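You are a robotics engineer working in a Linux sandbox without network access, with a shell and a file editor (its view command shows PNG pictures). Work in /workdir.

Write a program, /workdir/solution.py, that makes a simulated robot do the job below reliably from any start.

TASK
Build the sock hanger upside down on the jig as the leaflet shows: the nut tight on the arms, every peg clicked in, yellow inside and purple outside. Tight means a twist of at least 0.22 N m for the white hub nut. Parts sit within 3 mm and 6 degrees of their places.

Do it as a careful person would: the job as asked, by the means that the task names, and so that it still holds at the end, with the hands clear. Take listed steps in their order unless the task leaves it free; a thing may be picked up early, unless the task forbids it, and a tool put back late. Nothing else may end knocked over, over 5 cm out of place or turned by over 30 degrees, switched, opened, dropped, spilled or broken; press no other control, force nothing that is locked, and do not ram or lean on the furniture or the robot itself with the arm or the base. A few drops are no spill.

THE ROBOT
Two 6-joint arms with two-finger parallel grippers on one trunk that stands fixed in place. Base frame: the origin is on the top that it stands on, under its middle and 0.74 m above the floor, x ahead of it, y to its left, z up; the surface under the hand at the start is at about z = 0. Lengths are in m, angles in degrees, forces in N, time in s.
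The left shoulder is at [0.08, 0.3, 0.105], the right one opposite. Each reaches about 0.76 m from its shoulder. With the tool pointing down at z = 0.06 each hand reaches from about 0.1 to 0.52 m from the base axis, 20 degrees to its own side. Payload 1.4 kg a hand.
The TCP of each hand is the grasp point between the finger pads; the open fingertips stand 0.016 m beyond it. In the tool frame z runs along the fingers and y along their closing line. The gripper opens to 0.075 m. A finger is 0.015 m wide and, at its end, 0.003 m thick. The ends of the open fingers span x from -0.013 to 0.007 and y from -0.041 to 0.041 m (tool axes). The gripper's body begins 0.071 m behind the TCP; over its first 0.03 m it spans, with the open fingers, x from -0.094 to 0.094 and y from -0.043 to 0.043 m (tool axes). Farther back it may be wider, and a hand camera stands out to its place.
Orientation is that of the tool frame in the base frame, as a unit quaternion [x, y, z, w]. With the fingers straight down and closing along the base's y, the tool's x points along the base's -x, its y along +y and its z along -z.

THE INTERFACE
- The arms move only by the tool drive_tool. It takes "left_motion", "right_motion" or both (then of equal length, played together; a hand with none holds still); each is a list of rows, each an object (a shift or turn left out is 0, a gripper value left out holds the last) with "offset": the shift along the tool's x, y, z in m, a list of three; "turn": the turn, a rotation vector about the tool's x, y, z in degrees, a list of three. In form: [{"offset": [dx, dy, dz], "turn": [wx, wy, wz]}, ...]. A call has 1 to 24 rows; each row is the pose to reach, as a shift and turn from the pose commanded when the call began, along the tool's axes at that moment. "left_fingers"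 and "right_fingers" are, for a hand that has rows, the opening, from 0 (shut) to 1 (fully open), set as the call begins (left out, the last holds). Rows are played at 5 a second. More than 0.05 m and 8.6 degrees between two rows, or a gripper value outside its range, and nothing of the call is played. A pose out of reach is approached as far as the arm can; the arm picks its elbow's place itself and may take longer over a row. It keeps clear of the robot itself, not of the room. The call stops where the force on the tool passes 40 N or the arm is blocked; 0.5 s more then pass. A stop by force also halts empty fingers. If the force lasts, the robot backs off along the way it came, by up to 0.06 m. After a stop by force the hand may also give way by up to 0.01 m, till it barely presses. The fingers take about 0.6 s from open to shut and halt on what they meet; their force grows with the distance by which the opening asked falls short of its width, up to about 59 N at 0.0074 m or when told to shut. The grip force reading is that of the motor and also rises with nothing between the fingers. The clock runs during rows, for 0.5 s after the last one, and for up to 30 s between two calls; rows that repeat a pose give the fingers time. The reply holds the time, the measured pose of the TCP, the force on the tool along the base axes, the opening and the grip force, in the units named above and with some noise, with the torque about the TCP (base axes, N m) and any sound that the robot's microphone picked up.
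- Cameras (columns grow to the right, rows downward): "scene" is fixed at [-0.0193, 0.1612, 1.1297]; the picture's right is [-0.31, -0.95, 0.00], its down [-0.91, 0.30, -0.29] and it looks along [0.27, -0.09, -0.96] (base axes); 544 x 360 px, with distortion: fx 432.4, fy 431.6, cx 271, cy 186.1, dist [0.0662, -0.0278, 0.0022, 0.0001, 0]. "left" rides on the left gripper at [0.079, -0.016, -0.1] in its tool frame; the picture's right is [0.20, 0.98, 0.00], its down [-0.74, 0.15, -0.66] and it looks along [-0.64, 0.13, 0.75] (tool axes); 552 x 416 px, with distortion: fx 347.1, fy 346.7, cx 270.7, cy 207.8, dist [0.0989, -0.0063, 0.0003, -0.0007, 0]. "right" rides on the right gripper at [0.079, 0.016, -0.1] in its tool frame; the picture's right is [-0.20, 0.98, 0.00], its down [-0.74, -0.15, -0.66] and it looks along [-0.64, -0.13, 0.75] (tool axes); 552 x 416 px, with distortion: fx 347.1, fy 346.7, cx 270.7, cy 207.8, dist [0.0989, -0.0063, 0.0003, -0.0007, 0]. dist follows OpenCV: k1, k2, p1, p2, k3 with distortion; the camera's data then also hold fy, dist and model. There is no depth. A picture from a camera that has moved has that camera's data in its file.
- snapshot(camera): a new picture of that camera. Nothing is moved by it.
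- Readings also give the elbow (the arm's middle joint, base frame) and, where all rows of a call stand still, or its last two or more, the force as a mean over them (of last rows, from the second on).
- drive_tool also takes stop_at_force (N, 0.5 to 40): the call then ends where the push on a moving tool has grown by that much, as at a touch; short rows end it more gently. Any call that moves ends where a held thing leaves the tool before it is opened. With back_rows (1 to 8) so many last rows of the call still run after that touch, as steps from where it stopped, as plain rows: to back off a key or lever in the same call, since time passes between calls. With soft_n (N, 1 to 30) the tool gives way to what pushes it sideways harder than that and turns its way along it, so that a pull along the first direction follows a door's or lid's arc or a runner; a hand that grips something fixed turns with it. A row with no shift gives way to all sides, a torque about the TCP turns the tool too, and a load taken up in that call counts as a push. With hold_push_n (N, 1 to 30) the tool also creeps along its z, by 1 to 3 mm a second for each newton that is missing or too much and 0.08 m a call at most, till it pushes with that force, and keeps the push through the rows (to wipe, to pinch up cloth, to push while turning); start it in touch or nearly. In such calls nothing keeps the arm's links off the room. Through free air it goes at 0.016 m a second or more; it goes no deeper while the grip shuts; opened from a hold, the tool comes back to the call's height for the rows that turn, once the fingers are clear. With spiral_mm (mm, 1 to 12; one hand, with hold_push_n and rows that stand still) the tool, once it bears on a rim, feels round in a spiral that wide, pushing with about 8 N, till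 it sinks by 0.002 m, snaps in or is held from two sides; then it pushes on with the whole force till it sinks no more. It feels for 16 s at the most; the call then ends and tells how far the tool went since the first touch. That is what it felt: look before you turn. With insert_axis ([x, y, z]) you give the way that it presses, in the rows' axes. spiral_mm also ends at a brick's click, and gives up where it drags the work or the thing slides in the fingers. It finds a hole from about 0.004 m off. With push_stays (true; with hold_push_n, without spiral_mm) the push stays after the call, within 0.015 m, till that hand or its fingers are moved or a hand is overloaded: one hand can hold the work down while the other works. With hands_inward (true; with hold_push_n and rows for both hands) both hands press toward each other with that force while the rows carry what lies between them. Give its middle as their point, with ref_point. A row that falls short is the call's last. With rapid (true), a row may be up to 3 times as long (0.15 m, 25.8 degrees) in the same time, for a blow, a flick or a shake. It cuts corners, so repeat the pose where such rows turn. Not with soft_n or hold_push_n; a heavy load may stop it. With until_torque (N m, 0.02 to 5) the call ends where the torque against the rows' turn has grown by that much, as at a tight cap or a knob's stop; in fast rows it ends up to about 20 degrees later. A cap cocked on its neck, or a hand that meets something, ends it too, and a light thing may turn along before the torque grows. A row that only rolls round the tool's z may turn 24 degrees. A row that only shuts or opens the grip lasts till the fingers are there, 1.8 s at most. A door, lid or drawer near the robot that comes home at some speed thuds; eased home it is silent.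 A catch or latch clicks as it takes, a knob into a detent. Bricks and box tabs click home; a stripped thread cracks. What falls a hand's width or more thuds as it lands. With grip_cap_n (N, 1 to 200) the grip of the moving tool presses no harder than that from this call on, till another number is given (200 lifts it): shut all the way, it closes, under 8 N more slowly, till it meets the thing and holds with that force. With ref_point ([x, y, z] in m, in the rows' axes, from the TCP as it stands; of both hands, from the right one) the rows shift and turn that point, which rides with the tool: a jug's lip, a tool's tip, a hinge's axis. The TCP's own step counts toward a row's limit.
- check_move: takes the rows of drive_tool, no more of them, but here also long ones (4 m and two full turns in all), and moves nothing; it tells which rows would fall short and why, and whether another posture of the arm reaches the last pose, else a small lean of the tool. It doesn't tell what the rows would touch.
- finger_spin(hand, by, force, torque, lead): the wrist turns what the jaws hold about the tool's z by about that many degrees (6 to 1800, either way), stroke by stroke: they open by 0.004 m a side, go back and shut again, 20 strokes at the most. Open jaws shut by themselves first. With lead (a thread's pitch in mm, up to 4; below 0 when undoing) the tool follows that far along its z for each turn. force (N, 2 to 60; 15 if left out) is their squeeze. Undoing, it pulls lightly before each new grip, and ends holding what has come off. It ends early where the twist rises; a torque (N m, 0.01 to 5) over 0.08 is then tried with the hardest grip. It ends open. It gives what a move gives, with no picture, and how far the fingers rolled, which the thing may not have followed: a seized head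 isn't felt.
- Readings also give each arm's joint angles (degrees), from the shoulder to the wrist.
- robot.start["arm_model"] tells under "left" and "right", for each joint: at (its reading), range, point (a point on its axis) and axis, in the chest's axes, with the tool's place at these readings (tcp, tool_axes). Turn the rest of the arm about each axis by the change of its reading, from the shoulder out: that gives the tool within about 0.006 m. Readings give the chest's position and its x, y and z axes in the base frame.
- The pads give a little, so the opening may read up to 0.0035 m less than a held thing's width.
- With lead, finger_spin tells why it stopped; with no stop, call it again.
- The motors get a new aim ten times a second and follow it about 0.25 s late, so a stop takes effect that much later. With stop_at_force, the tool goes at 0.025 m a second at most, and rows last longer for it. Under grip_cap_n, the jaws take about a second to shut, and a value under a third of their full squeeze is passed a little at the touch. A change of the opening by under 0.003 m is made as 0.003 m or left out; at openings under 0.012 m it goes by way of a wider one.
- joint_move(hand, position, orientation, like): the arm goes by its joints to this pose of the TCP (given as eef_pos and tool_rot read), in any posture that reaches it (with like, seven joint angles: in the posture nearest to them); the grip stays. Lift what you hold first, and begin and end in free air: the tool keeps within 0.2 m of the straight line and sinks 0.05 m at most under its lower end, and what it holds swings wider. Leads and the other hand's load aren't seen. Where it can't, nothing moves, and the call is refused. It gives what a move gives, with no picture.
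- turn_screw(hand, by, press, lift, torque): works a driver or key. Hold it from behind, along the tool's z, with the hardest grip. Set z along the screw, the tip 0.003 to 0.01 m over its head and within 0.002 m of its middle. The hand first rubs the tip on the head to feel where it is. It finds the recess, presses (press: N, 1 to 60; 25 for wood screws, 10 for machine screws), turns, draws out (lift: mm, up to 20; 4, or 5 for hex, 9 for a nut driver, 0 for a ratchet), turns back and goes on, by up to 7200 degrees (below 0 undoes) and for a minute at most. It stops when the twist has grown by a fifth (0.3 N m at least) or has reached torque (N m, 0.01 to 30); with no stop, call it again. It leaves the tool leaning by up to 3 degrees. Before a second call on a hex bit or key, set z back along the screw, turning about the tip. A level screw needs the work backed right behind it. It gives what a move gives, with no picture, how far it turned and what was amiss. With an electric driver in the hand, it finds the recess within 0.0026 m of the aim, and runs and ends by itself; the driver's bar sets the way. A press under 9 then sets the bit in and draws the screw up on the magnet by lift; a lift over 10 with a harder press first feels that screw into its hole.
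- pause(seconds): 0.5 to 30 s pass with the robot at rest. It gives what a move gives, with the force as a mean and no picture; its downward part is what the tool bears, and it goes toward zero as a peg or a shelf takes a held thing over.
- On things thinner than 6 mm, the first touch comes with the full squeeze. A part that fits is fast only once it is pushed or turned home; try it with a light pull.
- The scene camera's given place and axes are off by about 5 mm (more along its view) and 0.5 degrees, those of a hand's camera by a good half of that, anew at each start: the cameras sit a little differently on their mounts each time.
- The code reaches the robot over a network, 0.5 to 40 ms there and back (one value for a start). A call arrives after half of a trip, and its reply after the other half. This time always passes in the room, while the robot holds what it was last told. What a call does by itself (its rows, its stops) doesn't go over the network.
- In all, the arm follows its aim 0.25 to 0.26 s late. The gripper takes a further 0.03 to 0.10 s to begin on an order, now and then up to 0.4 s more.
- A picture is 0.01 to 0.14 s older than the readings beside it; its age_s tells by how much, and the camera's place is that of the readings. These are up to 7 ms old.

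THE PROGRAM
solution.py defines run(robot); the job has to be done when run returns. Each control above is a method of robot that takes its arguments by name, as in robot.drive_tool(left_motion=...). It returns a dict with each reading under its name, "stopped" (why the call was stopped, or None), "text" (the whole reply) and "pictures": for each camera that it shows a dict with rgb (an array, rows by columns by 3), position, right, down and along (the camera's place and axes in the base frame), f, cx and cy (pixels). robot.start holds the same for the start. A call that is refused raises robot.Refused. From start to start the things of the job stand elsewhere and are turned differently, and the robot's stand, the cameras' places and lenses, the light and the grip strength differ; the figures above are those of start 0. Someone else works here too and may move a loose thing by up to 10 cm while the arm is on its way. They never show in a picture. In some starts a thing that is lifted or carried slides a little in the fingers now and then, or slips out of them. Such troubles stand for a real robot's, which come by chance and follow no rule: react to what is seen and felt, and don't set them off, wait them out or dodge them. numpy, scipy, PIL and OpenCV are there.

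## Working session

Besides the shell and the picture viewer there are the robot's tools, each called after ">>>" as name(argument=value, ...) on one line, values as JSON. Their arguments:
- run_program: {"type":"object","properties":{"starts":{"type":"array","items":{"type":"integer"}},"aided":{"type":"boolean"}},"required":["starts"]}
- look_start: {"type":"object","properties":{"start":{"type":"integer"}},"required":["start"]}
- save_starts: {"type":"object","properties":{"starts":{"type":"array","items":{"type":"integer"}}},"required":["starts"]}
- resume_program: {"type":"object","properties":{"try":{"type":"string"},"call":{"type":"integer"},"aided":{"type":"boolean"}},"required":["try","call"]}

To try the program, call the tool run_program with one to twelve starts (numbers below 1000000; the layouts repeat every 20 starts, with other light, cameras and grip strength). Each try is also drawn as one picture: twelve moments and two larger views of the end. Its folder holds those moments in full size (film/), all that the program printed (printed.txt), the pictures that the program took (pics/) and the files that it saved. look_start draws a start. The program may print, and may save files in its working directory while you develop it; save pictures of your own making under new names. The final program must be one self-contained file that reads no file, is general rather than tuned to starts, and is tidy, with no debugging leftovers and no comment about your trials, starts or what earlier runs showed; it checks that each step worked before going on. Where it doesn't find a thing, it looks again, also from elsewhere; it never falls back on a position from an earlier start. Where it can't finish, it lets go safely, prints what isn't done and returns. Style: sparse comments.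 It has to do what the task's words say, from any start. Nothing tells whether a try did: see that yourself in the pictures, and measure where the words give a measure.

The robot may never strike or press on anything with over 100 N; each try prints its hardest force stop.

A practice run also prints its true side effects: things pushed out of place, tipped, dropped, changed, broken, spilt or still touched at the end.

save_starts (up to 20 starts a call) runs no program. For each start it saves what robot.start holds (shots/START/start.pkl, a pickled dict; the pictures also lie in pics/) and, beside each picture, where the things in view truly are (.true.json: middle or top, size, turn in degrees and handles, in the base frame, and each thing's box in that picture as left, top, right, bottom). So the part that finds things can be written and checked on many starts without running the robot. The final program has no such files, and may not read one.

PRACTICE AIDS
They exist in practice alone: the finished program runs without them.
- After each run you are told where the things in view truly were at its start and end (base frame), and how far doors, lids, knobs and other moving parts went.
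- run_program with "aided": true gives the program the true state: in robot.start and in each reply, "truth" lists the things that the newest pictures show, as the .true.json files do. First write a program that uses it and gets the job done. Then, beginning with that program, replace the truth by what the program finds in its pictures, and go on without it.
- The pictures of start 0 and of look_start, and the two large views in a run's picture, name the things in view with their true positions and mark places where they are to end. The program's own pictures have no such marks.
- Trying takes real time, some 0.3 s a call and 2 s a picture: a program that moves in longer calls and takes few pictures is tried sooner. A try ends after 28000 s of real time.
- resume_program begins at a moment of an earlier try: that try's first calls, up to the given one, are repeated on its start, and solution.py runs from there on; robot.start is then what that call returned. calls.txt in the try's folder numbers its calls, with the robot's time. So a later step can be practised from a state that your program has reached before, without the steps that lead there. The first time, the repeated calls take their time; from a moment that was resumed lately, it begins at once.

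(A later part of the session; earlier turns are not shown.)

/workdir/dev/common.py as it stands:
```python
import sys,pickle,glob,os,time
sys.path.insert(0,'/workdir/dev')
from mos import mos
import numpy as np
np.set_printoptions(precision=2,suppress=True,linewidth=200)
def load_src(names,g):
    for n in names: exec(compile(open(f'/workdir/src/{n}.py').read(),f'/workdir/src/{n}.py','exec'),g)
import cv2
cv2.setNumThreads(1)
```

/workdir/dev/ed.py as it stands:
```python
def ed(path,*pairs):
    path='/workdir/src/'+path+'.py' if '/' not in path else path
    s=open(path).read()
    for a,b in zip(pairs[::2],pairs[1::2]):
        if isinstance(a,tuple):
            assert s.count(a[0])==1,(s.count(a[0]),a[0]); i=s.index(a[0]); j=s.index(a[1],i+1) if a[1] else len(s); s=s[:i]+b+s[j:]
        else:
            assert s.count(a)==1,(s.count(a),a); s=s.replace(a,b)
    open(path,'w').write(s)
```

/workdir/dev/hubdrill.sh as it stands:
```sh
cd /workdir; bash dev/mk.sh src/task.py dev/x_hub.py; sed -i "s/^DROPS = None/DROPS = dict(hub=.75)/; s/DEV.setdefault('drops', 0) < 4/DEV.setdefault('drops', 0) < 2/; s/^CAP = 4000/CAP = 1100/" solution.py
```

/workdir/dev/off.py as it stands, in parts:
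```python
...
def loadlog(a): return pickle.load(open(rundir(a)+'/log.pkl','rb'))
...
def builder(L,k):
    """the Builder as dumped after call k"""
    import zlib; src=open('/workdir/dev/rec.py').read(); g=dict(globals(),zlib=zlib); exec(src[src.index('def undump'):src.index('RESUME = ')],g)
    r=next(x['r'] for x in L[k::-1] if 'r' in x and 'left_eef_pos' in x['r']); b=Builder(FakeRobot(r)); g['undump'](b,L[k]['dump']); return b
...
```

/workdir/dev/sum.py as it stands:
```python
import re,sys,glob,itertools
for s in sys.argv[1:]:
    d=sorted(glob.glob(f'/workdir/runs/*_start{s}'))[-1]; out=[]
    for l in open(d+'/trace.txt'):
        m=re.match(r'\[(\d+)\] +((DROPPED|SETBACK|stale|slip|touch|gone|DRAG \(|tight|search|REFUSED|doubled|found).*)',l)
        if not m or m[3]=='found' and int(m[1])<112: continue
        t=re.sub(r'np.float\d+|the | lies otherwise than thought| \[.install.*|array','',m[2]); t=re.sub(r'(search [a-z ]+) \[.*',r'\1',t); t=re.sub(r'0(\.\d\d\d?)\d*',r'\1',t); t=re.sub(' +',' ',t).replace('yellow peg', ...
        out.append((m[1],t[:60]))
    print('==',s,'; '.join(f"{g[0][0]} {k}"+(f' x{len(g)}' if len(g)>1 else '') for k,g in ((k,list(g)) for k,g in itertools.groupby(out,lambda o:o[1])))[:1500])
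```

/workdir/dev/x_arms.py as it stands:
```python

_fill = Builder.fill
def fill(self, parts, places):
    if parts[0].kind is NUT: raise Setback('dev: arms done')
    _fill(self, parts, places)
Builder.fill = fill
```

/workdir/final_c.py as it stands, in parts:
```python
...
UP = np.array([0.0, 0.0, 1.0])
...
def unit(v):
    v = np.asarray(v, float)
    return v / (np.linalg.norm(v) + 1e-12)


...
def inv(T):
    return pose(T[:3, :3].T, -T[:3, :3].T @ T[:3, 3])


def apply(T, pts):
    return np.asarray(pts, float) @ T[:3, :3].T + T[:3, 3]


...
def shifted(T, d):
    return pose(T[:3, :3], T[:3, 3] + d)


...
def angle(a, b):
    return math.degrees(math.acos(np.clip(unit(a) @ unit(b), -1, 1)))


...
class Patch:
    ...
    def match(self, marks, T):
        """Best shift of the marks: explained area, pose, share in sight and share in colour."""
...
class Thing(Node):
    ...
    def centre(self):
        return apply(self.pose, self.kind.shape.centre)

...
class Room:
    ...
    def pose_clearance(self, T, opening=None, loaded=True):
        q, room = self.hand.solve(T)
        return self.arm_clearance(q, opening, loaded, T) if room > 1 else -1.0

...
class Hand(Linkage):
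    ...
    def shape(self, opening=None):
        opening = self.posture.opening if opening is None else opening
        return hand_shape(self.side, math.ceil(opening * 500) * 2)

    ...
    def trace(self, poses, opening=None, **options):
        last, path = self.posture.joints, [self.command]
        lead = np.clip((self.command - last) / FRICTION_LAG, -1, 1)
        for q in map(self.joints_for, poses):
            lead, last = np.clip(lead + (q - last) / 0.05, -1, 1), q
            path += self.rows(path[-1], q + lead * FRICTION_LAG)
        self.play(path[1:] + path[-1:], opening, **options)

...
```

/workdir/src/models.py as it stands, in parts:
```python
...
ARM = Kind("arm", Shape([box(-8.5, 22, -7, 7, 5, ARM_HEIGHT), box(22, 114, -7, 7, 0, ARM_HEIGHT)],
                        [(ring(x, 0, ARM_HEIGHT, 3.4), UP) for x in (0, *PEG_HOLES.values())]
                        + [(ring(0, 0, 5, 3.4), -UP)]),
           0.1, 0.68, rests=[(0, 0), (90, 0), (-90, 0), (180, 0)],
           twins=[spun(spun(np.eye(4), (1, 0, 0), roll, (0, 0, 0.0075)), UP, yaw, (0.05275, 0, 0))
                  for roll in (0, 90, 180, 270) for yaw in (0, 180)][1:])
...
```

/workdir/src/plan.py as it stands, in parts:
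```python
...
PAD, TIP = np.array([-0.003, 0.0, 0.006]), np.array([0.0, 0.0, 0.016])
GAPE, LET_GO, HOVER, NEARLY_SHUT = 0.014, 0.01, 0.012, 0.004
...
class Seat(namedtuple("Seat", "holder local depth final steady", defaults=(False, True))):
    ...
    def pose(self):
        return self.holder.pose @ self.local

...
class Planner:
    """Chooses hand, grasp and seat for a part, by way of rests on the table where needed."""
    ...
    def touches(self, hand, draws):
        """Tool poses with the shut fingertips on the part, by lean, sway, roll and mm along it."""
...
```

>>> run_program(starts=[226,229,225,221,228,233], aided=true)

```text
start 226: the program ran to its end; ended at 1137 s after 641 calls; force stops 0; side effects: none; picture: runs/050_start226/film.png
truly, at the start (base frame, m): hanger hub middle [0.184, -0.183, 0.041], turned 32.0 degrees; hanger arm middle [0.276, 0.284, 0.008], turned 27.0 degrees; hanger arm middle [0.624, 0.404, 0.008], turned -35.0 degrees; hanger arm middle [0.328, 0.415, 0.008], turned 124.0 degrees; hanger arm middle [0.534, 0.553, 0.008], turned 26.0 degrees; hanger arm middle [0.678, 0.3, 0.008], turned -154.0 degrees; hanger arm middle [0.773, 0.269, 0.008], turned -128.0 degrees; white hub nut middle [0.213, -0.233, 0.011], turned -131.0 degrees; yellow hanger peg middle [0.203, 0.094, 0.037], turned -135.0 degrees; yellow hanger peg middle [0.202, 0.025, 0.037], turned -135.0 degrees; yellow hanger peg middle [0.132, 0.023, 0.037], turned -135.0 degrees; yellow hanger peg middle [0.131, -0.046, 0.037], turned -135.0 degrees; yellow hanger peg middle [0.235, -0.009, 0.037], turned -135.0 degrees; yellow hanger peg middle [0.2, -0.045, 0.037], turned -135.0 degrees; purple hanger peg middle [0.168, 0.059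, 0.037], turned -135.0 degrees; purple hanger peg middle [0.097, -0.012, 0.037], turned -135.0 degrees
truly, at the end (base frame, m): hanger hub middle [0.452, 0.184, 0.062], turned 45.0 degrees; hanger arm middle [0.397, 0.131, 0.078], turned -136.0 degrees; hanger arm middle [0.526, 0.164, 0.078], turned -15.0 degrees; hanger arm middle [0.433, 0.259, 0.078], turned 104.0 degrees; hanger arm middle [0.507, 0.238, 0.078], turned 44.0 degrees; hanger arm middle [0.378, 0.204, 0.078], turned 165.0 degrees; hanger arm middle [0.471, 0.109, 0.078], turned -76.0 degrees; white hub nut middle [0.21, -0.234, 0.011], turned -131.0 degrees; yellow hanger peg middle [0.203, 0.094, 0.037], turned -135.0 degrees; yellow hanger peg middle [0.202, 0.025, 0.037], turned -135.0 degrees; yellow hanger peg middle [0.132, 0.023, 0.037], turned -135.0 degrees; yellow hanger peg middle [0.131, -0.046, 0.037], turned -135.0 degrees; yellow hanger peg middle [0.235, -0.009, 0.037], turned -135.0 degrees; yellow hanger peg middle [0.2, -0.045, 0.037], turned -135.0 degrees; purple hanger peg middle [0.168, 0.059, 0.037], turned -135.0 degrees; purple hanger peg middle [0.097, -0.012, 0.037], turned -135.0 degrees
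Stopped: dev: arms done.
Not done: 1 x nut not mounted, 6 x yellow peg not mounted, 6 x purple peg not mounted, 1 x nut not tight.
cpu 198

start 229: the program ran to its end; ended at 1203 s after 722 calls; force stops 0; side effects: none; picture: runs/050_start229/film.png
truly, at the start (base frame, m): hanger hub middle [0.183, -0.238, 0.041], turned 47.0 degrees; hanger arm middle [0.533, 0.587, 0.008], turned 167.0 degrees; hanger arm middle [0.643, 0.494, 0.008], turned -110.0 degrees; hanger arm middle [0.622, 0.308, 0.008], turned 139.0 degrees; hanger arm middle [0.335, 0.501, 0.008], turned 108.0 degrees; hanger arm middle [0.725, 0.23, 0.008], turned -141.0 degrees; hanger arm middle [0.782, 0.352, 0.008], turned 55.0 degrees; white hub nut middle [0.086, -0.146, 0.011], turned -43.0 degrees; yellow hanger peg middle [0.203, 0.094, 0.037], turned -135.0 degrees; yellow hanger peg middle [0.202, 0.025, 0.037], turned -135.0 degrees; yellow hanger peg middle [0.131, -0.046, 0.037], turned -135.0 degrees; yellow hanger peg middle [0.235, -0.009, 0.037], turned -135.0 degrees; yellow hanger peg middle [0.2, -0.045, 0.037], turned -135.0 degrees; purple hanger peg middle [0.168, 0.059, 0.037], turned -135.0 degrees; purple hanger peg middle [0.097, -0.012, 0.037], turned -135.0 degrees; purple hanger peg middle [0.166, -0.011, 0.037], turned -135.0 degrees
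truly, at the end (base frame, m): hanger hub middle [0.452, 0.184, 0.062], turned -135.0 degrees; hanger arm middle [0.378, 0.204, 0.078], turned 165.0 degrees; hanger arm middle [0.506, 0.238, 0.078], turned 45.0 degrees; hanger arm middle [0.397, 0.129, 0.078], turned -135.0 degrees; hanger arm middle [0.433, 0.258, 0.078], turned 105.0 degrees; hanger arm middle [0.527, 0.164, 0.078], turned -15.0 degrees; hanger arm middle [0.471, 0.11, 0.078], turned -76.0 degrees; white hub nut middle [0.086, -0.146, 0.011], turned -43.0 degrees; yellow hanger peg middle [0.203, 0.094, 0.037], turned -135.0 degrees; yellow hanger peg middle [0.202, 0.025, 0.037], turned -135.0 degrees; yellow hanger peg middle [0.131, -0.046, 0.037], turned -135.0 degrees; yellow hanger peg middle [0.235, -0.009, 0.037], turned -135.0 degrees; yellow hanger peg middle [0.2, -0.045, 0.037], turned -135.0 degrees; purple hanger peg middle [0.168, 0.059, 0.037], turned -135.0 degrees; purple hanger peg middle [0.097, -0.012, 0.037], turned -135.0 degrees; purple hanger peg middle [0.237, 0.06, 0.037], turned -135.0 degrees
Stopped: dev: arms done.
Not done: 1 x nut not mounted, 6 x yellow peg not mounted, 6 x purple peg not mounted, 1 x nut not tight.
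cpu 180

start 225: the program ran to its end; ended at 614 s after 407 calls; force stops 0; side effects: none; picture: runs/050_start225/film.png
truly, at the start (base frame, m): hanger hub middle [0.395, -0.145, 0.056], turned -90.0 degrees; hanger arm middle [0.134, 0.287, 0.008], turned -96.0 degrees; hanger arm middle [0.105, 0.43, 0.008], turned 164.0 degrees; hanger arm middle [0.456, 0.228, 0.008], turned 80.0 degrees; hanger arm middle [0.262, 0.397, 0.008], turned -163.0 degrees; hanger arm middle [0.492, 0.422, 0.008], turned -166.0 degrees; hanger arm middle [0.39, 0.458, 0.008], turned -94.0 degrees; white hub nut middle [0.439, -0.283, 0.011], turned 136.0 degrees; yellow hanger peg middle [0.177, -0.14, 0.037], turned -90.0 degrees; yellow hanger peg middle [0.225, -0.19, 0.037], turned -90.0 degrees; yellow hanger peg middle [0.177, -0.24, 0.037], turned -90.0 degrees; yellow hanger peg middle [0.225, -0.29, 0.037], turned -90.0 degrees; yellow hanger peg middle [0.273, -0.19, 0.037], turned -90.0 degrees; yellow hanger peg middle [0.273, -0.24, 0.037], turned -90.0 degrees; purple hanger peg middle [0.177, -0.19, 0.037], turned -90.0 degrees; purple hanger peg middle [0.177, -0.29, 0.037], turned -90.0 degrees
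truly, at the end (base frame, m): hanger hub middle [0.29, 0.101, 0.062], turned -91.0 degrees; hanger arm middle [0.357, 0.138, 0.078], turned 29.0 degrees; hanger arm middle [0.29, 0.024, 0.078], turned -90.0 degrees; hanger arm middle [0.356, 0.061, 0.078], turned -30.0 degrees; hanger arm middle [0.223, 0.062, 0.078], turned -150.0 degrees; hanger arm middle [0.224, 0.139, 0.078], turned 150.0 degrees; hanger arm middle [0.29, 0.177, 0.078], turned 90.0 degrees; white hub nut middle [0.439, -0.283, 0.011], turned 136.0 degrees; yellow hanger peg middle [0.177, -0.14, 0.037], turned -90.0 degrees; yellow hanger peg middle [0.225, -0.19, 0.037], turned -90.0 degrees; yellow hanger peg middle [0.177, -0.24, 0.037], turned -90.0 degrees; yellow hanger peg middle [0.225, -0.29, 0.037], turned -90.0 degrees; yellow hanger peg middle [0.273, -0.19, 0.037], turned -90.0 degrees; yellow hanger peg middle [0.273, -0.24, 0.037], turned -90.0 degrees; purple hanger peg middle [0.177, -0.19, 0.037], turned -90.0 degrees; purple hanger peg middle [0.177, -0.29, 0.037], turned -90.0 degrees
Stopped: dev: arms done.
Not done: 1 x nut not mounted, 6 x yellow peg not mounted, 6 x purple peg not mounted, 1 x nut not tight.
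cpu 73

start 221: the program ran to its end; ended at 607 s after 395 calls; force stops 0; side effects: none; picture: runs/050_start221/film.png
truly, at the start (base frame, m): hanger hub middle [0.573, 0.049, 0.03], turned -85.0 degrees; hanger arm middle [0.173, 0.436, 0.008], turned 9.0 degrees; hanger arm middle [0.568, 0.54, 0.008], turned -101.0 degrees; hanger arm middle [0.151, 0.611, 0.008], turned -166.0 degrees; hanger arm middle [0.44, 0.564, 0.008], turned 97.0 degrees; hanger arm middle [0.244, 0.705, 0.008], turned -20.0 degrees; hanger arm middle [0.363, 0.608, 0.008], turned -89.0 degrees; white hub nut middle [0.237, -0.116, 0.011], turned 29.0 degrees; yellow hanger peg middle [0.277, 0.11, 0.037], turned -90.0 degrees; yellow hanger peg middle [0.325, 0.06, 0.037], turned -90.0 degrees; yellow hanger peg middle [0.277, 0.01, 0.037], turned -90.0 degrees; yellow hanger peg middle [0.325, -0.04, 0.037], turned -90.0 degrees; yellow hanger peg middle [0.373, 0.06, 0.037], turned -90.0 degrees; yellow hanger peg middle [0.373, 0.01, 0.037], turned -90.0 degrees; purple hanger peg middle [0.277, 0.06, 0.037], turned -90.0 degrees; purple hanger peg middle [0.277, -0.04, 0.037], turned -90.0 degrees
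truly, at the end (base frame, m): hanger hub middle [0.389, 0.349, 0.062], turned -90.0 degrees; hanger arm middle [0.457, 0.311, 0.078], turned -30.0 degrees; hanger arm middle [0.323, 0.311, 0.078], turned -150.0 degrees; hanger arm middle [0.39, 0.273, 0.078], turned -90.0 degrees; hanger arm middle [0.457, 0.387, 0.078], turned 29.0 degrees; hanger arm middle [0.39, 0.427, 0.078], turned 90.0 degrees; hanger arm middle [0.324, 0.388, 0.078], turned 150.0 degrees; white hub nut middle [0.237, -0.116, 0.011], turned 29.0 degrees; purple hanger peg middle [0.373, 0.11, 0.037], turned -90.0 degrees; teal thread cone middle [0.28, -0.88, 0.05], turned 90.0 degrees
Stopped: dev: arms done.
Not done: 1 x nut not mounted, 6 x yellow peg not mounted, 6 x purple peg not mounted, 1 x nut not tight.
cpu 103

start 228: the program ran to its end; ended at 637 s after 409 calls; force stops 0; side effects: none; picture: runs/050_start228/film.png
truly, at the start (base frame, m): hanger hub middle [0.26, -0.342, 0.041], turned -5.0 degrees; hanger arm middle [0.484, 0.574, 0.008], turned -49.0 degrees; hanger arm middle [0.437, 0.328, 0.008], turned -26.0 degrees; hanger arm middle [0.406, 0.432, 0.008], turned -48.0 degrees; hanger arm middle [0.178, 0.455, 0.008], turned -125.0 degrees; hanger arm middle [0.292, 0.435, 0.008], turned 79.0 degrees; hanger arm middle [0.219, 0.314, 0.008], turned -7.0 degrees; white hub nut middle [0.169, -0.121, 0.011], turned 28.0 degrees; yellow hanger peg middle [0.277, -0.09, 0.037], turned -90.0 degrees; yellow hanger peg middle [0.325, -0.14, 0.037], turned -90.0 degrees; yellow hanger peg middle [0.277, -0.19, 0.037], turned -90.0 degrees; yellow hanger peg middle [0.325, -0.24, 0.037], turned -90.0 degrees; yellow hanger peg middle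 [0.373, -0.19, 0.037], turned -90.0 degrees; purple hanger peg middle [0.277, -0.14, 0.037], turned -90.0 degrees; purple hanger peg middle [0.277, -0.24, 0.037], turned -90.0 degrees; purple hanger peg middle [0.325, -0.09, 0.037], turned -90.0 degrees
truly, at the end (base frame, m): hanger hub middle [0.39, 0.149, 0.062], turned -91.0 degrees; hanger arm middle [0.391, 0.226, 0.078], turned 89.0 degrees; hanger arm middle [0.456, 0.187, 0.078], turned 30.0 degrees; hanger arm middle [0.456, 0.11, 0.078], turned -30.0 degrees; hanger arm middle [0.323, 0.188, 0.078], turned 150.0 degrees; hanger arm middle [0.323, 0.112, 0.078], turned -150.0 degrees; hanger arm middle [0.389, 0.073, 0.078], turned -91.0 degrees; white hub nut middle [0.169, -0.121, 0.011], turned 28.0 degrees; yellow hanger peg middle [0.277, -0.09, 0.037], turned -90.0 degrees; yellow hanger peg middle [0.325, -0.14, 0.037], turned -90.0 degrees; yellow hanger peg middle [0.277, -0.19, 0.037], turned -90.0 degrees; yellow hanger peg middle [0.325, -0.24, 0.037], turned -90.0 degrees; yellow hanger peg middle [0.373, -0.14, 0.037], turned -90.0 degrees; yellow hanger peg middle [0.373, -0.19, 0.037], turned -90.0 degrees; purple hanger peg middle [0.277, -0.14, 0.037], turned -90.0 degrees; purple hanger peg middle [0.277, -0.24, 0.037], turned -90.0 degrees
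Stopped: dev: arms done.
Not done: 1 x nut not mounted, 6 x yellow peg not mounted, 6 x purple peg not mounted, 1 x nut not tight.
cpu 80

start 233: the program ran to its end; ended at 500 s after 343 calls; force stops 0; side effects: none; picture: runs/050_start233/film.png
truly, at the start (base frame, m): hanger hub middle [0.454, -0.235, 0.029], turned -27.0 degrees; hanger arm middle [0.202, 0.29, 0.008], turned -133.0 degrees; hanger arm middle [0.288, 0.421, 0.008], turned -85.0 degrees; hanger arm middle [0.348, 0.449, 0.008], turned -86.0 degrees; hanger arm middle [0.43, 0.293, 0.008], turned 8.0 degrees; hanger arm middle [0.476, 0.516, 0.008], turned 101.0 degrees; hanger arm middle [0.556, 0.384, 0.008], turned 60.0 degrees; white hub nut middle [0.679, -0.189, 0.011], turned 166.0 degrees; yellow hanger peg middle [0.277, -0.14, 0.037], turned -90.0 degrees; yellow hanger peg middle [0.325, -0.19, 0.037], turned -90.0 degrees; yellow hanger peg middle [0.277, -0.24, 0.037], turned -90.0 degrees; yellow hanger peg middle [0.325, -0.29, 0.037], turned -90.0 degrees; yellow hanger peg middle [0.373, -0.19, 0.037], turned -90.0 degrees; yellow hanger peg middle [0.373, -0.24, 0.037], turned -90.0 degrees; purple hanger peg middle [0.277, -0.19, 0.037], turned -90.0 degrees; purple hanger peg middle [0.277, -0.29, 0.037], turned -90.0 degrees
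truly, at the end (base frame, m): hanger hub middle [0.39, 0.1, 0.062], turned 90.0 degrees; hanger arm middle [0.39, 0.176, 0.078], turned 90.0 degrees; hanger arm middle [0.323, 0.061, 0.078], turned -150.0 degrees; hanger arm middle [0.324, 0.138, 0.078], turned 150.0 degrees; hanger arm middle [0.389, 0.023, 0.078], turned -91.0 degrees; hanger arm middle [0.457, 0.138, 0.078], turned 30.0 degrees; hanger arm middle [0.457, 0.06, 0.078], turned -31.0 degrees; white hub nut middle [0.679, -0.189, 0.011], turned 166.0 degrees; yellow hanger peg middle [0.277, -0.14, 0.037], turned -90.0 degrees; yellow hanger peg middle [0.325, -0.19, 0.037], turned -90.0 degrees; yellow hanger peg middle [0.277, -0.24, 0.037], turned -90.0 degrees; yellow hanger peg middle [0.325, -0.29, 0.037], turned -90.0 degrees; yellow hanger peg middle [0.373, -0.19, 0.037], turned -90.0 degrees; yellow hanger peg middle [0.373, -0.24, 0.037], turned -90.0 degrees; purple hanger peg middle [0.277, -0.19, 0.037], turned -90.0 degrees; purple hanger peg middle [0.277, -0.29, 0.037], turned -90.0 degrees
Stopped: dev: arms done.
Not done: 1 x nut not mounted, 6 x yellow peg not mounted, 6 x purple peg not mounted, 1 x nut not tight.
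cpu 52
```

```bash
cd /workdir; python3 dev/sum.py 226 229 225 221 228 233; python3 - <<'EOF'
import json,glob
seen={}
for f in glob.glob('/workdir/shots/*/pics/*.true.json'):
    for t in json.load(open(f))['things']:
        if 'hanger' not in t['name'] and 'nut' not in t['name']: seen[(f.split('/')[3],t['name'])]=t['centre']
print(seen)
EOF
```

```text
== 226 144 stale hub; 147 found arm [.77 .27 .01]; 152 stale hub; 221 ! arm NR x2; 329 ! grip on arm failed; 329 search arm x2; 336 found arm [.66 .34 .01]; 354 slip .682 .818 ((.007), 4.977570756446335); 354 stale arm has slid in fingers; 367 DRAG (([-.18, .05, .01]), 35.099999999964865, (8.37781073134; 376 search arm x3; 386 found arm [.78 .27 .01]; 386 DRAG (([-.18, .05, .01]), 35.09999999996491, (8.386944724061; 395 search arm x5; 411 found arm [.78 .27 .01]; 411 DRAG (([-.18, .05, .01]), 35.09999999996496, (8.405059772152; 421 search arm; 426 found arm [.78 .27 .01]; 426 DRAG (([-.18, .05, .01]), 35.09999999996489, (8.463006433619; 437 search arm; 441 found arm [.78 .27 .01]; 441 DRAG (([-.18, .05, .01]), 35.0999999999648, (8.3567562732197; 451 search arm x3; 461 found arm [.78 .27 .01]; 461 DRAG (([-.18, .05, .01]), 35.09999999996496, (8.351898942381; 470 found arm [.63 .31 .01]; 470 DRAG (([-.14, .14, 0. ]), 1.7075472925031877e-06, (-3.968720; 479 search arm x2; 486 found arm [.56 .37 .01]; 486 DRAG (([-.09, .05, 0. ]), 2.091309789151873e-06, (-6.5970734; 496 search arm; 501 found arm [.51 .39 .01]; 531 found arm [.52 .45 .01]; 565 found nut [ .21 -.23 .01]; 588 ! arm does not stay as it is put
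== 229 185 stale hub; 189 found arm [.78 .36 .01]; 218 search arm x2; 227 found arm [.62 .31 .01]; 227 search arm; 230 found arm [.72 .24 .01]; 233 ! arm NR x2; 369 ! out of reach; 417 ! arm NR x2; 421 DRAG (([-.17, 0.1 , 0. ]), 1.7075472925031877e-06, (4.902277; 432 search arm; 436 found arm [.78 .35 .01]; 436 DRAG (([-.17, 0.1 , 0. ]), 0.0, (6.193855417551443)); 446 search arm; 450 found arm [.68 .41 .01]; 505 DRAG (([-.14, .14, 0. ]), 2.091309789151873e-06, (3.21785975; 516 search arm x2; 523 found arm [.72 .24 .01]; 523 DRAG (([-.14, .14, 0. ]), 0.0, (4.232199861389917)); 533 search arm x2; 540 found arm [.71 .25 .01]; 540 DRAG (([-.14, .14, -0. ]), 1.7075472925031877e-06, (3.982550; 551 search arm; 555 found arm [.67 .29 .01]; 555 DRAG (([-0.1 , .17, 0. ]), 0.0, (.382)); 566 found arm [.58 .45 .01]; 596 search arm; 602 found arm [.51 .49 .01]
== 225 209 gone arm 0.0; 234 search arm; 238 found arm [.26 .34 .01]
== 221 76 doubled arm; 180 search arm; 184 found arm [.57 .54 .01]; 184 search arm x5; 228 found arm [.44 .57 .01]
== 228 227 slip .360 .748 ((.005), 4.120758256597056); 227 stale arm has slid in fingers; 291 slip .653 .766 ((.000), 2.1468468230889135)
== 233 115 stale hub
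{}
```

```bash
cd /workdir; awk -F'[][]' '$2>=367 && $2<=377 || $2>=461 && $2<=470' runs/050_start226/trace.txt | cut -c1-230; echo; awk -F'[][]' '$2>=505 && $2<=516' runs/050_start229/trace.txt | cut -c1-230
```

```text
[367]   look jig 93 s51 r4 x2|arm 85 s78 r20 x2|arm 95 s87 r3 x1|arm 87 s83 r3 x0|arm 74 s36 r2 x0|hub 52 s28 r2 x3 +0pegs
[367] seated arm [ 1.4  -0.4   0.23] 0.3524
[367] DRAG (array([-0.18,  0.05,  0.01]), 35.099999999964865, np.float64(8.37781073134753))
[368]    l 582.3 tcp [336.26 216.08 116.33] lag [0.08 0.84 0.5 ] F [0.91, -0.16, -0.01] M [0.01, 0.01, -0.02] w 0 40.2  
[369]    l 586.3 tcp [759.37 264.55  50.24] lag [ 0.56  0.1  -3.59] F [-1.8, -0.2, 0.9] M [0.02, 0.06, 0.02] w 0 39.8  
[371]   look arm 95 s77 r6 x16 +0pegs
[372]    l 589.9 tcp [760.47 265.01  36.65] lag [-0.67 -0.3  -1.78] F [-8.1, 0.7, 0.5] M [0.0, -0.11, -0.03] w 0 40.1   settle [-0.74 -0.31 -2.  ]
[373]    l 595.3 tcp [673.12 288.37  14.78] lag [-12.88   3.02 -10.83] F [2.6, -0.3, 1.7] M [0.06, -0.07, 0.01] w 0 39.8  
[374]    l 600.6 tcp [578.72 313.89  28.44] lag [0.53 0.96 3.55] F [4.5, 2.0, 0.8] M [-0.02, 0.03, -0.03] w 0 40.3  
[375]    l 602 tcp [577.72 313.62  46.09] lag [1.4  1.44 4.87] F [-7.4, -1.3, -1.8] M [0.03, -0.01, -0.04] w 0 40.8  
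[376]   look arm 73 s28 r7 x3 +0pegs
[376] search arm [0.23 0.27 0.01]
[377]    l 603.3 tcp [578.15 314.88  47.61] lag [0.9  0.54 3.37] F [-0.49, -0.16, -0.56] M [0.02, -0.01, 0.0] w 0.0041 0  
[461]   found arm [0.78 0.27 0.01]
[461]   look arm 83 s51 r4 x3|arm 95 s100 r60 x1 +0pegs
[461] DRAG (array([-0.18,  0.05,  0.01]), 35.09999999996496, np.float64(8.351898942381887))
[462]    l 818.2 tcp [582.84 279.01 121.01] lag [0.4  0.19 2.4 ] F [1.18, 0.08, -0.06] M [0.01, 0.03, 0.01] w 0 40.9  
[463]    l 820.7 tcp [764.62 265.32  48.2 ] lag [ 0.09  1.19 -0.78] F [-5.0, -0.9, 1.1] M [0.0, -0.06, -0.03] w 0 39.5  
[465]   look arm 96 s77 r6 x2 +0pegs
[466]    l 824.3 tcp [764.38 266.75  33.18] lag [-0.28 -0.61  2.27] F [7.8, -0.4, -1.8] M [-0.01, 0.03, 0.02] w 0 40.2   settle [-0.16 -0.24  2.28]
[467]    l 829.7 tcp [680.69 289.21  29.06] lag [-16.32   3.95 -25.06] F [9.6, 1.7, 2.9] M [0.01, 0.02, 0.03] w 0 39.8  
[468]    l 835.2 tcp [582.15 315.34  30.03] lag [1.71 1.29 2.72] F [9.2, 1.9, 0.6] M [-0.05, 0.04, 0.01] w 0 40.3  
[469]    l 836.6 tcp [582.98 315.64  47.7 ] lag [-0.53  0.83  4.78] F [-0.6, -0.4, -0.2] M [0.05, 0.01, -0.01] w 0 40.4  
[470]   found arm [0.63 0.31 0.01]
[470]   look arm 72 s28 r7 x3|arm 86 s77 r60 x0 +0pegs
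[470] DRAG (array([-0.14,  0.14,  0.  ]), 1.7075472925031877e-06, np.float64(-3.968720030793876))

[505]   look arm 88 s71 r4 x3|arm 77 s74 r15 x1|blo 99 s66 r5 x0|hub 69 s29 r4 x4 +0pegs
[505] seated arm [-0.48 -0.21 -1.21] 0.09505
[505] DRAG (array([-0.14,  0.14,  0.  ]), 2.091309789151873e-06, np.float64(3.2178597562003706))
[506]    l 849.9 tcp [462.7  139.45 117.32] lag [-0.49  0.73  1.79] F [0.09, -0.18, 0.15] M [-0.01, -0.05, 0.02] w 0 45.2  
[507]    l 855.8 tcp [677.91 267.73 161.23] lag [ 0.3   0.93 -3.04] F [-1.9, 0.0, -1.7] M [0.04, 0.0, 0.01] w 0 45.2  
[508]    l 857.3 tcp [737.74 257.2   50.58] lag [ 0.74 -2.22 -1.75] F [2.0, 0.7, 0.2] M [-0.01, 0.01, -0.03] w 0 45.6  
[510]   look arm 84 s75 r6 x7 +0pegs
[511]    l 860.9 tcp [737.27 252.59  34.39] lag [1.1  0.25 2.37] F [1.2, 0.1, 0.7] M [0.02, -0.01, -0.04] w 0 44.7   settle [1.06 0.27 2.44]
[512]    l 866.2 tcp [671.41 310.48  13.98] lag [ -9.56   7.8  -13.76] F [3.6, 0.1, 1.0] M [0.04, 0.0, 0.0] w 0 45.3  
[513]    l 871.5 tcp [596.95 387.11  16.03] lag [-0.05  3.88  4.85] F [1.4, 0.7, -0.5] M [0.0, -0.06, 0.01] w 0 45.7  
[514]    l 872.3 tcp [599.6  389.08  22.61] lag [0.81 1.62 6.22] F [1.0, 0.1, -0.4] M [-0.04, 0.05, 0.02] w 0 45.3  
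[515]    l 873.6 tcp [599.65 389.03  39.76] lag [0.58 1.28 5.21] F [-0.5, 0.1, -0.5] M [0.0, -0.03, 0.03] w 0 45.4  
[516]   look  +0pegs
[516] search arm [0.61 0.39 0.01]
```

```bash
cd /workdir/dev && cat > d1.py <<'EOF'
from off import *
import re
np.set_printoptions(precision=2,suppress=True,linewidth=200)
for f in sorted(glob.glob('/workdir/runs/0*_start*/trace.txt')):
    run=f.split('/')[3]
    if run[:3]<'025': continue
    ks=[int(m[1]) for l in open(f) if (m:=re.match(r'\[(\d+)\] DRAG \(',l))]
    if not ks: continue
    try: L=pickle.load(open(f[:-9]+'log.pkl','rb'))
    except Exception: continue
    for k in ks[:9]:
        S=[j for j in range(k+1,min(k+60,len(L))) if 'state' in L[j]]
        if len(S)<3: continue
        s=L[S[0]]['state']; T=s['tool']; tip=apply(T,TIP); A={i:P for i,P in s['things'].items() if 1<=i<=6}
        if not A: continue
        i=min(A,key=lambda i:np.linalg.norm(apply(A[i],ARM.shape.centre)-tip)); P=A[i]; c=apply(P,ARM.shape.centre)
        if np.linalg.norm(c-tip)>.09: continue
        d=(apply(L[S[1]]['state']['tool'],TIP)-tip)*(1,1,0); others=[apply(Q,ARM.shape.centre) for j,Q in A.items() if j!=i]; Q=None
        for j in S[1:]:
            new=[Q for n,Q in L[j]['state']['things'].items() if 1<=n<=6 and all(np.linalg.norm(apply(Q,ARM.shape.centre)-o)>.02 for o in others) and np.linalg.norm(apply(Q,ARM.shape.centre)-c-d/2)<.13]
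            if new: Q=new[0]; break
        if Q is None: continue
        moved=(apply(Q,ARM.shape.centre)-c)@unit(d)
        print(run[:3]+':'+run[9:],k,'down in tool',-T[2,:3],'across',round(90-abs(90-angle(d,P[:3,0]))),'x',round(apply(inv(P),tip)[0]*1000),'len',round(np.linalg.norm(d)*1000),'moved',round(moved*1000),'rolled',round(angle(P[2,:3],Q[2,:3])))
EOF
python3 d1.py
```

```text
025:26 335 down in tool [0.1  0.76 0.64] across 90 x 54 len 39 moved 36 rolled 0
025:26 350 down in tool [-0.4   0.57  0.72] across 22 x 75 len 28 moved 22 rolled 0
025:26 362 down in tool [-0.4   0.56  0.73] across 28 x 76 len 26 moved 21 rolled 0
025:26 375 down in tool [-0.2   0.67  0.72] across 43 x 97 len 26 moved 24 rolled 0
025:26 391 down in tool [-0.24  0.66  0.71] across 28 x 74 len 28 moved 20 rolled 0
025:26 405 down in tool [0.05 0.75 0.65] across 41 x 49 len 43 moved 39 rolled 0
025:26 424 down in tool [-0.29  0.66  0.69] across 72 x 33 len 32 moved 10 rolled 90
025:26 449 down in tool [-0.28  0.65  0.7 ] across 1 x 61 len 50 moved 0 rolled 0
025:26 454 down in tool [-0.33  0.65  0.68] across 41 x 10 len 12 moved 0 rolled 90
025:29 676 down in tool [-0.26  0.64  0.72] across 82 x 10 len 196 moved 16 rolled 90
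025:29 694 down in tool [-0.19  0.74  0.65] across 85 x 81 len 197 moved 32 rolled 90
025:29 708 down in tool [0.14 0.59 0.8 ] across 84 x 12 len 198 moved 20 rolled 90
025:29 723 down in tool [0.01 0.58 0.81] across 81 x 57 len 197 moved 136 rolled 90
025:29 767 down in tool [-0.44  0.52  0.73] across 82 x 46 len 192 moved 187 rolled 0
029:66 356 down in tool [0.06 0.78 0.62] across 38 x 76 len 55 moved 46 rolled 0
029:66 398 down in tool [-0.25  0.7   0.67] across 87 x 75 len 196 moved 112 rolled 90
029:66 412 down in tool [-0.11  0.45  0.89] across 59 x 84 len 193 moved 180 rolled 0
029:69 431 down in tool [-0.28  0.61  0.74] across 82 x 10 len 193 moved 15 rolled 90
029:69 449 down in tool [-0.28  0.58  0.76] across 69 x 11 len 195 moved 143 rolled 90
029:69 460 down in tool [0.13 0.44 0.89] across 31 x 28 len 198 moved 57 rolled 90
029:69 533 down in tool [0.19 0.58 0.79] across 83 x 67 len 117 moved 111 rolled 0
030:101 539 down in tool [0.26 0.17 0.95] across 2 x 100 len 56 moved 48 rolled 0
030:101 571 down in tool [ 0.07 -0.06  1.  ] across 43 x 68 len 22 moved 23 rolled 0
030:101 580 down in tool [ 0.07 -0.04  1.  ] across 29 x 51 len 56 moved 52 rolled 0
030:101 587 down in tool [ 0.11 -0.08  0.99] across 30 x 58 len 100 moved 92 rolled 0
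030:101 600 down in tool [ 0.03 -0.05  1.  ] across 31 x 23 len 102 moved 94 rolled 90
030:101 648 down in tool [ 0.01 -0.1   1.  ] across 27 x 102 len 88 moved 76 rolled 0
030:101 675 down in tool [ 0.11 -0.04  0.99] across 45 x 56 len 45 moved 34 rolled 0
030:101 699 down in tool [-0.   -0.03  1.  ] across 32 x 60 len 61 moved 48 rolled 0
030:101 719 down in tool [ 0.05 -0.07  1.  ] across 31 x 59 len 99 moved 89 rolled 0
030:104 686 down in tool [-0.09 -0.16  0.98] across 73 x 112 len 181 moved 0 rolled 0
030:111 418 down in tool [-0.02 -0.14  0.99] across 89 x 54 len 200 moved 45 rolled 90
030:118 637 down in tool [-0.11  0.15  0.98] across 89 x 14 len 197 moved 77 rolled 90
030:118 875 down in tool [-0.02  0.15  0.99] across 15 x 36 len 42 moved 0 rolled 0
033:86 331 down in tool [-0.14  0.78  0.61] across 84 x 47 len 198 moved -4 rolled 0
033:86 345 down in tool [-0.16  0.79  0.59] across 84 x 54 len 194 moved 189 rolled 0
033:89 457 down in tool [-0.21  0.73  0.65] across 84 x 39 len 197 moved 30 rolled 90
033:89 471 down in tool [0.02 0.74 0.67] across 84 x 46 len 198 moved 21 rolled 90
033:89 488 down in tool [-0.26  0.44  0.86] across 85 x 15 len 188 moved 178 rolled 0
033:89 529 down in tool [ 0.01 -0.12  0.99] across 74 x 5 len 153 moved 71 rolled 90
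033:89 571 down in tool [ 0.63 -0.33  0.7 ] across 83 x 62 len 197 moved 0 rolled 90
033:89 588 down in tool [-0.22  0.71  0.67] across 81 x 25 len 192 moved 8 rolled 180
033:89 606 down in tool [-0.32  0.63  0.7 ] across 80 x 24 len 198 moved 12 rolled 180
033:89 621 down in tool [ 0.6  -0.36  0.72] across 78 x 55 len 197 moved 61 rolled 0
033:89 631 down in tool [-0.3   0.13  0.95] across 80 x 83 len 194 moved 21 rolled 0
041:146 344 down in tool [0.07 0.36 0.93] across 71 x 80 len 192 moved 179 rolled 0
041:149 1049 down in tool [-0.06  0.62  0.78] across 83 x 75 len 197 moved 19 rolled 90
041:149 1074 down in tool [0.04 0.57 0.82] across 84 x 38 len 197 moved 104 rolled 90
041:149 1089 down in tool [0.1  0.25 0.96] across 87 x 96 len 197 moved 95 rolled 90
041:149 1198 down in tool [-0.21  0.76  0.62] across 84 x 29 len 196 moved 71 rolled 89
041:149 1213 down in tool [-0.3   0.39  0.87] across 88 x 14 len 190 moved 169 rolled 0
043:146 11 down in tool [0.09 0.89 0.45] across 58 x 98 len 548 moved 174 rolled 90
043:146 26 down in tool [-0.14  0.82  0.55] across 49 x 77 len 195 moved 46 rolled 90
043:146 40 down in tool [0.08 0.83 0.56] across 56 x 8 len 241 moved 91 rolled 90
043:146 58 down in tool [-0.18  0.25  0.95] across 89 x 94 len 190 moved 166 rolled 0
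045:146 8 down in tool [-0.07  0.88  0.47] across 87 x 107 len 162 moved 70 rolled 0
045:146 19 down in tool [0.01 0.73 0.68] across 58 x 72 len 197 moved 77 rolled 0
046:146 8 down in tool [-0.06  0.88  0.48] across 87 x 105 len 160 moved 124 rolled 0
046:146 43 down in tool [0.08 0.56 0.82] across 37 x 99 len 192 moved 187 rolled 0
050:226 367 down in tool [0.02 0.79 0.61] across 67 x 61 len 197 moved 0 rolled 0
050:226 386 down in tool [0.2  0.81 0.55] across 67 x 16 len 198 moved -1 rolled 0
050:226 411 down in tool [-0.08  0.79  0.6 ] across 67 x 45 len 201 moved -3 rolled 0
050:226 426 down in tool [0.04 0.83 0.55] across 66 x 37 len 199 moved 1 rolled 0
050:226 441 down in tool [-0.03  0.8   0.59] across 67 x 43 len 193 moved 0 rolled 0
050:226 461 down in tool [-0.1   0.79  0.61] across 67 x 56 len 197 moved 150 rolled 90
050:226 470 down in tool [-0.09  0.24  0.97] across 53 x 56 len 196 moved 97 rolled 90
050:226 486 down in tool [-0.01 -0.01  1.  ] across 68 x 65 len 109 moved 44 rolled 90
050:229 421 down in tool [-0.25  0.71  0.66] across 84 x 9 len 196 moved -4 rolled 90
050:229 436 down in tool [0.09 0.84 0.54] across 83 x 68 len 196 moved 113 rolled 90
050:229 505 down in tool [-0.19  0.7   0.68] across 83 x 21 len 192 moved 11 rolled 90
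050:229 523 down in tool [-0.27  0.66  0.7 ] across 81 x 1 len 195 moved 12 rolled 90
050:229 540 down in tool [-0.14  0.5   0.85] across 79 x 63 len 196 moved 55 rolled 90
050:229 555 down in tool [-0.27  0.23  0.94] across 83 x 73 len 192 moved 183 rolled 0
```

```bash
cd /workdir/dev && cat > e23.py <<'EOF'
from ed import ed
ed('plan','''                    options.append(drag._replace(cost=drag.cost - 3 * math.sqrt(grips)))
''','''                    options.append(drag._replace(start=self.hooked(room, drag.start, unit(shift)),
                                                 cost=drag.cost - 3 * math.sqrt(grips)))
''','''    def drag(self, least_length):
''','''    def hooked(self, room, start, way):
        """Begin a crosswise stroke at an arm's far edge; pressed in the middle, it rolls over."""
        far = np.cross(UP, self.part.pose[:3, 0]) * (self.part.kind is ARM)
        far *= -np.sign(far @ way) * (abs(far @ way) > 0.5)
        for reach in (0.012, 0.008, 0.004) if start[:3, 2] @ far > 0.5 else (0.004,):
            T = shifted(start, reach * far)
            if all(room.pose_clearance(shifted(T, z * UP), 0) > 0.001 for z in (0, 0.02)):
                return T
        return start

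    def drag(self, least_length):
''')
EOF
python3 e23.py && cat > d2.py <<'EOF'
from off import *
import time
np.set_printoptions(precision=3,suppress=True,linewidth=200)
for run,ks in (('050:226',(367,470,486)),('050:229',(421,505,540))):
    L=loadlog(run)
    for k in ks:
        b=builder(L,k); a=max((a for a in b.world.arms if a.loose),key=lambda a:a.centre[0]); t=time.time()
        d=Planner(b.hands,a).drag(.05); tip=apply(d.start,TIP)
        print(run,k,a.centre,'tip off',(tip-a.centre)@np.cross(UP,a.pose[:3,0])*1000,'down',-d.start[2,:3],(d.end-d.start)[:3,3],round(time.time()-t))
EOF
python3 d2.py
```

```text
050:226 367 [0.777 0.269 0.007] tip off 2.055617627492785 down [-0.017  0.801  0.599] [-0.181  0.05   0.006] 12
050:226 470 [0.631 0.309 0.007] tip off 6.321740238651681 down [-0.067  0.274  0.959] [-0.142  0.138  0.   ] 16
050:226 486 [0.556 0.37  0.007] tip off 6.1109251733393 down [-0.044  0.041  0.998] [-0.095  0.053  0.   ] 13
050:229 421 [0.78  0.358 0.007] tip off -10.586068626768576 down [0.139 0.807 0.574] [-0.179  0.104  0.   ] 20
050:229 505 [0.724 0.234 0.007] tip off 13.239965222217904 down [-0.229  0.704  0.673] [-0.143  0.144 -0.   ] 15
050:229 540 [0.709 0.254 0.007] tip off -1.5736026419534852 down [0.068 0.507 0.859] [-0.138  0.138  0.   ] 15
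```

```bash
cd /workdir/dev && cat > e24.py <<'EOF'
from ed import ed
ed('plan',('    def hooked(self','    def drag(self, least_length'),'',
'''                    options.append(drag._replace(start=self.hooked(room, drag.start, unit(shift)),
                                                 cost=drag.cost - 3 * math.sqrt(grips)))
''','''                    options.append(drag._replace(cost=drag.cost - 3 * math.sqrt(grips)))
''',
'    def touches(self, hand, draws):','    def touches(self, hand, draws, hook):',
'''        tools[:, :3, 3] -= (tips * lowest).sum(1) / lowest.sum(1)
''','''        tools[:, :3, 3] -= (tips * lowest).sum(1) / lowest.sum(1)
        # Leaning fingers hook over an arm's far edge, as it rolls when drawn by its middle.
        across = np.cross(UP, part.pose[:3, 0]) * (part.kind is ARM)
        tools[:, :3, 3] += np.outer(hook * tools[:, :3, 2] @ across, across)
''',
'def presses(self, hand, room):','def presses(self, hand, room, hook):',
'self.touches(hand, draws)','self.touches(hand, draws, hook)',
'def drags(self, hand, room):','def drags(self, hand, room, hook):',
'self.presses(hand, room)','self.presses(hand, room, hook)',
'def drag(self, least_length):','def drag(self, least_length, hook=HOOK):',
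'self.drags(hand, room):','self.drags(hand, room, hook):',
'''        return min(options, key=lambda drag: drag.cost, default=None)
''','''        if hook and not options:
            return self.drag(least_length, 0.0)
        return min(options, key=lambda drag: drag.cost, default=None)
''',
'GAPE, LET_GO, HOVER, NEARLY_SHUT = 0.014, 0.01, 0.012, 0.004','GAPE, LET_GO, HOVER, NEARLY_SHUT, HOOK = 0.014, 0.01, 0.012, 0.004, 0.015')
EOF
python3 e24.py && python3 d2.py
```

```text
050:226 367 [0.777 0.269 0.007] tip off 10.61836135551676 down [0.068 0.786 0.615] [-0.161  0.097  0.005] 9
050:226 470 [0.631 0.309 0.007] tip off 6.533336520877703 down [-0.067  0.274  0.959] [-0.138  0.138  0.   ] 12
050:226 486 [0.556 0.37  0.007] tip off 3.0014007096784403 down [-0.044  0.041  0.998] [-0.091  0.052  0.   ] 10
050:229 421 [0.78  0.358 0.007] tip off -11.732406152952654 down [-0.     0.828  0.561] [-0.169  0.097  0.   ] 13
050:229 505 [0.724 0.234 0.007] tip off 14.98030541121553 down [-0.221  0.731  0.645] [-0.138  0.138  0.   ] 12
050:229 540 [0.709 0.254 0.007] tip off 5.198247485450385 down [0.006 0.524 0.852] [-0.138  0.138  0.   ] 12
```

```bash
cd /workdir && bash dev/mk.sh src/task.py dev/x_arms.py && sed -i 's/^CAP = 4000/CAP = 1700/' solution.py
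```

```text
(no output)
```

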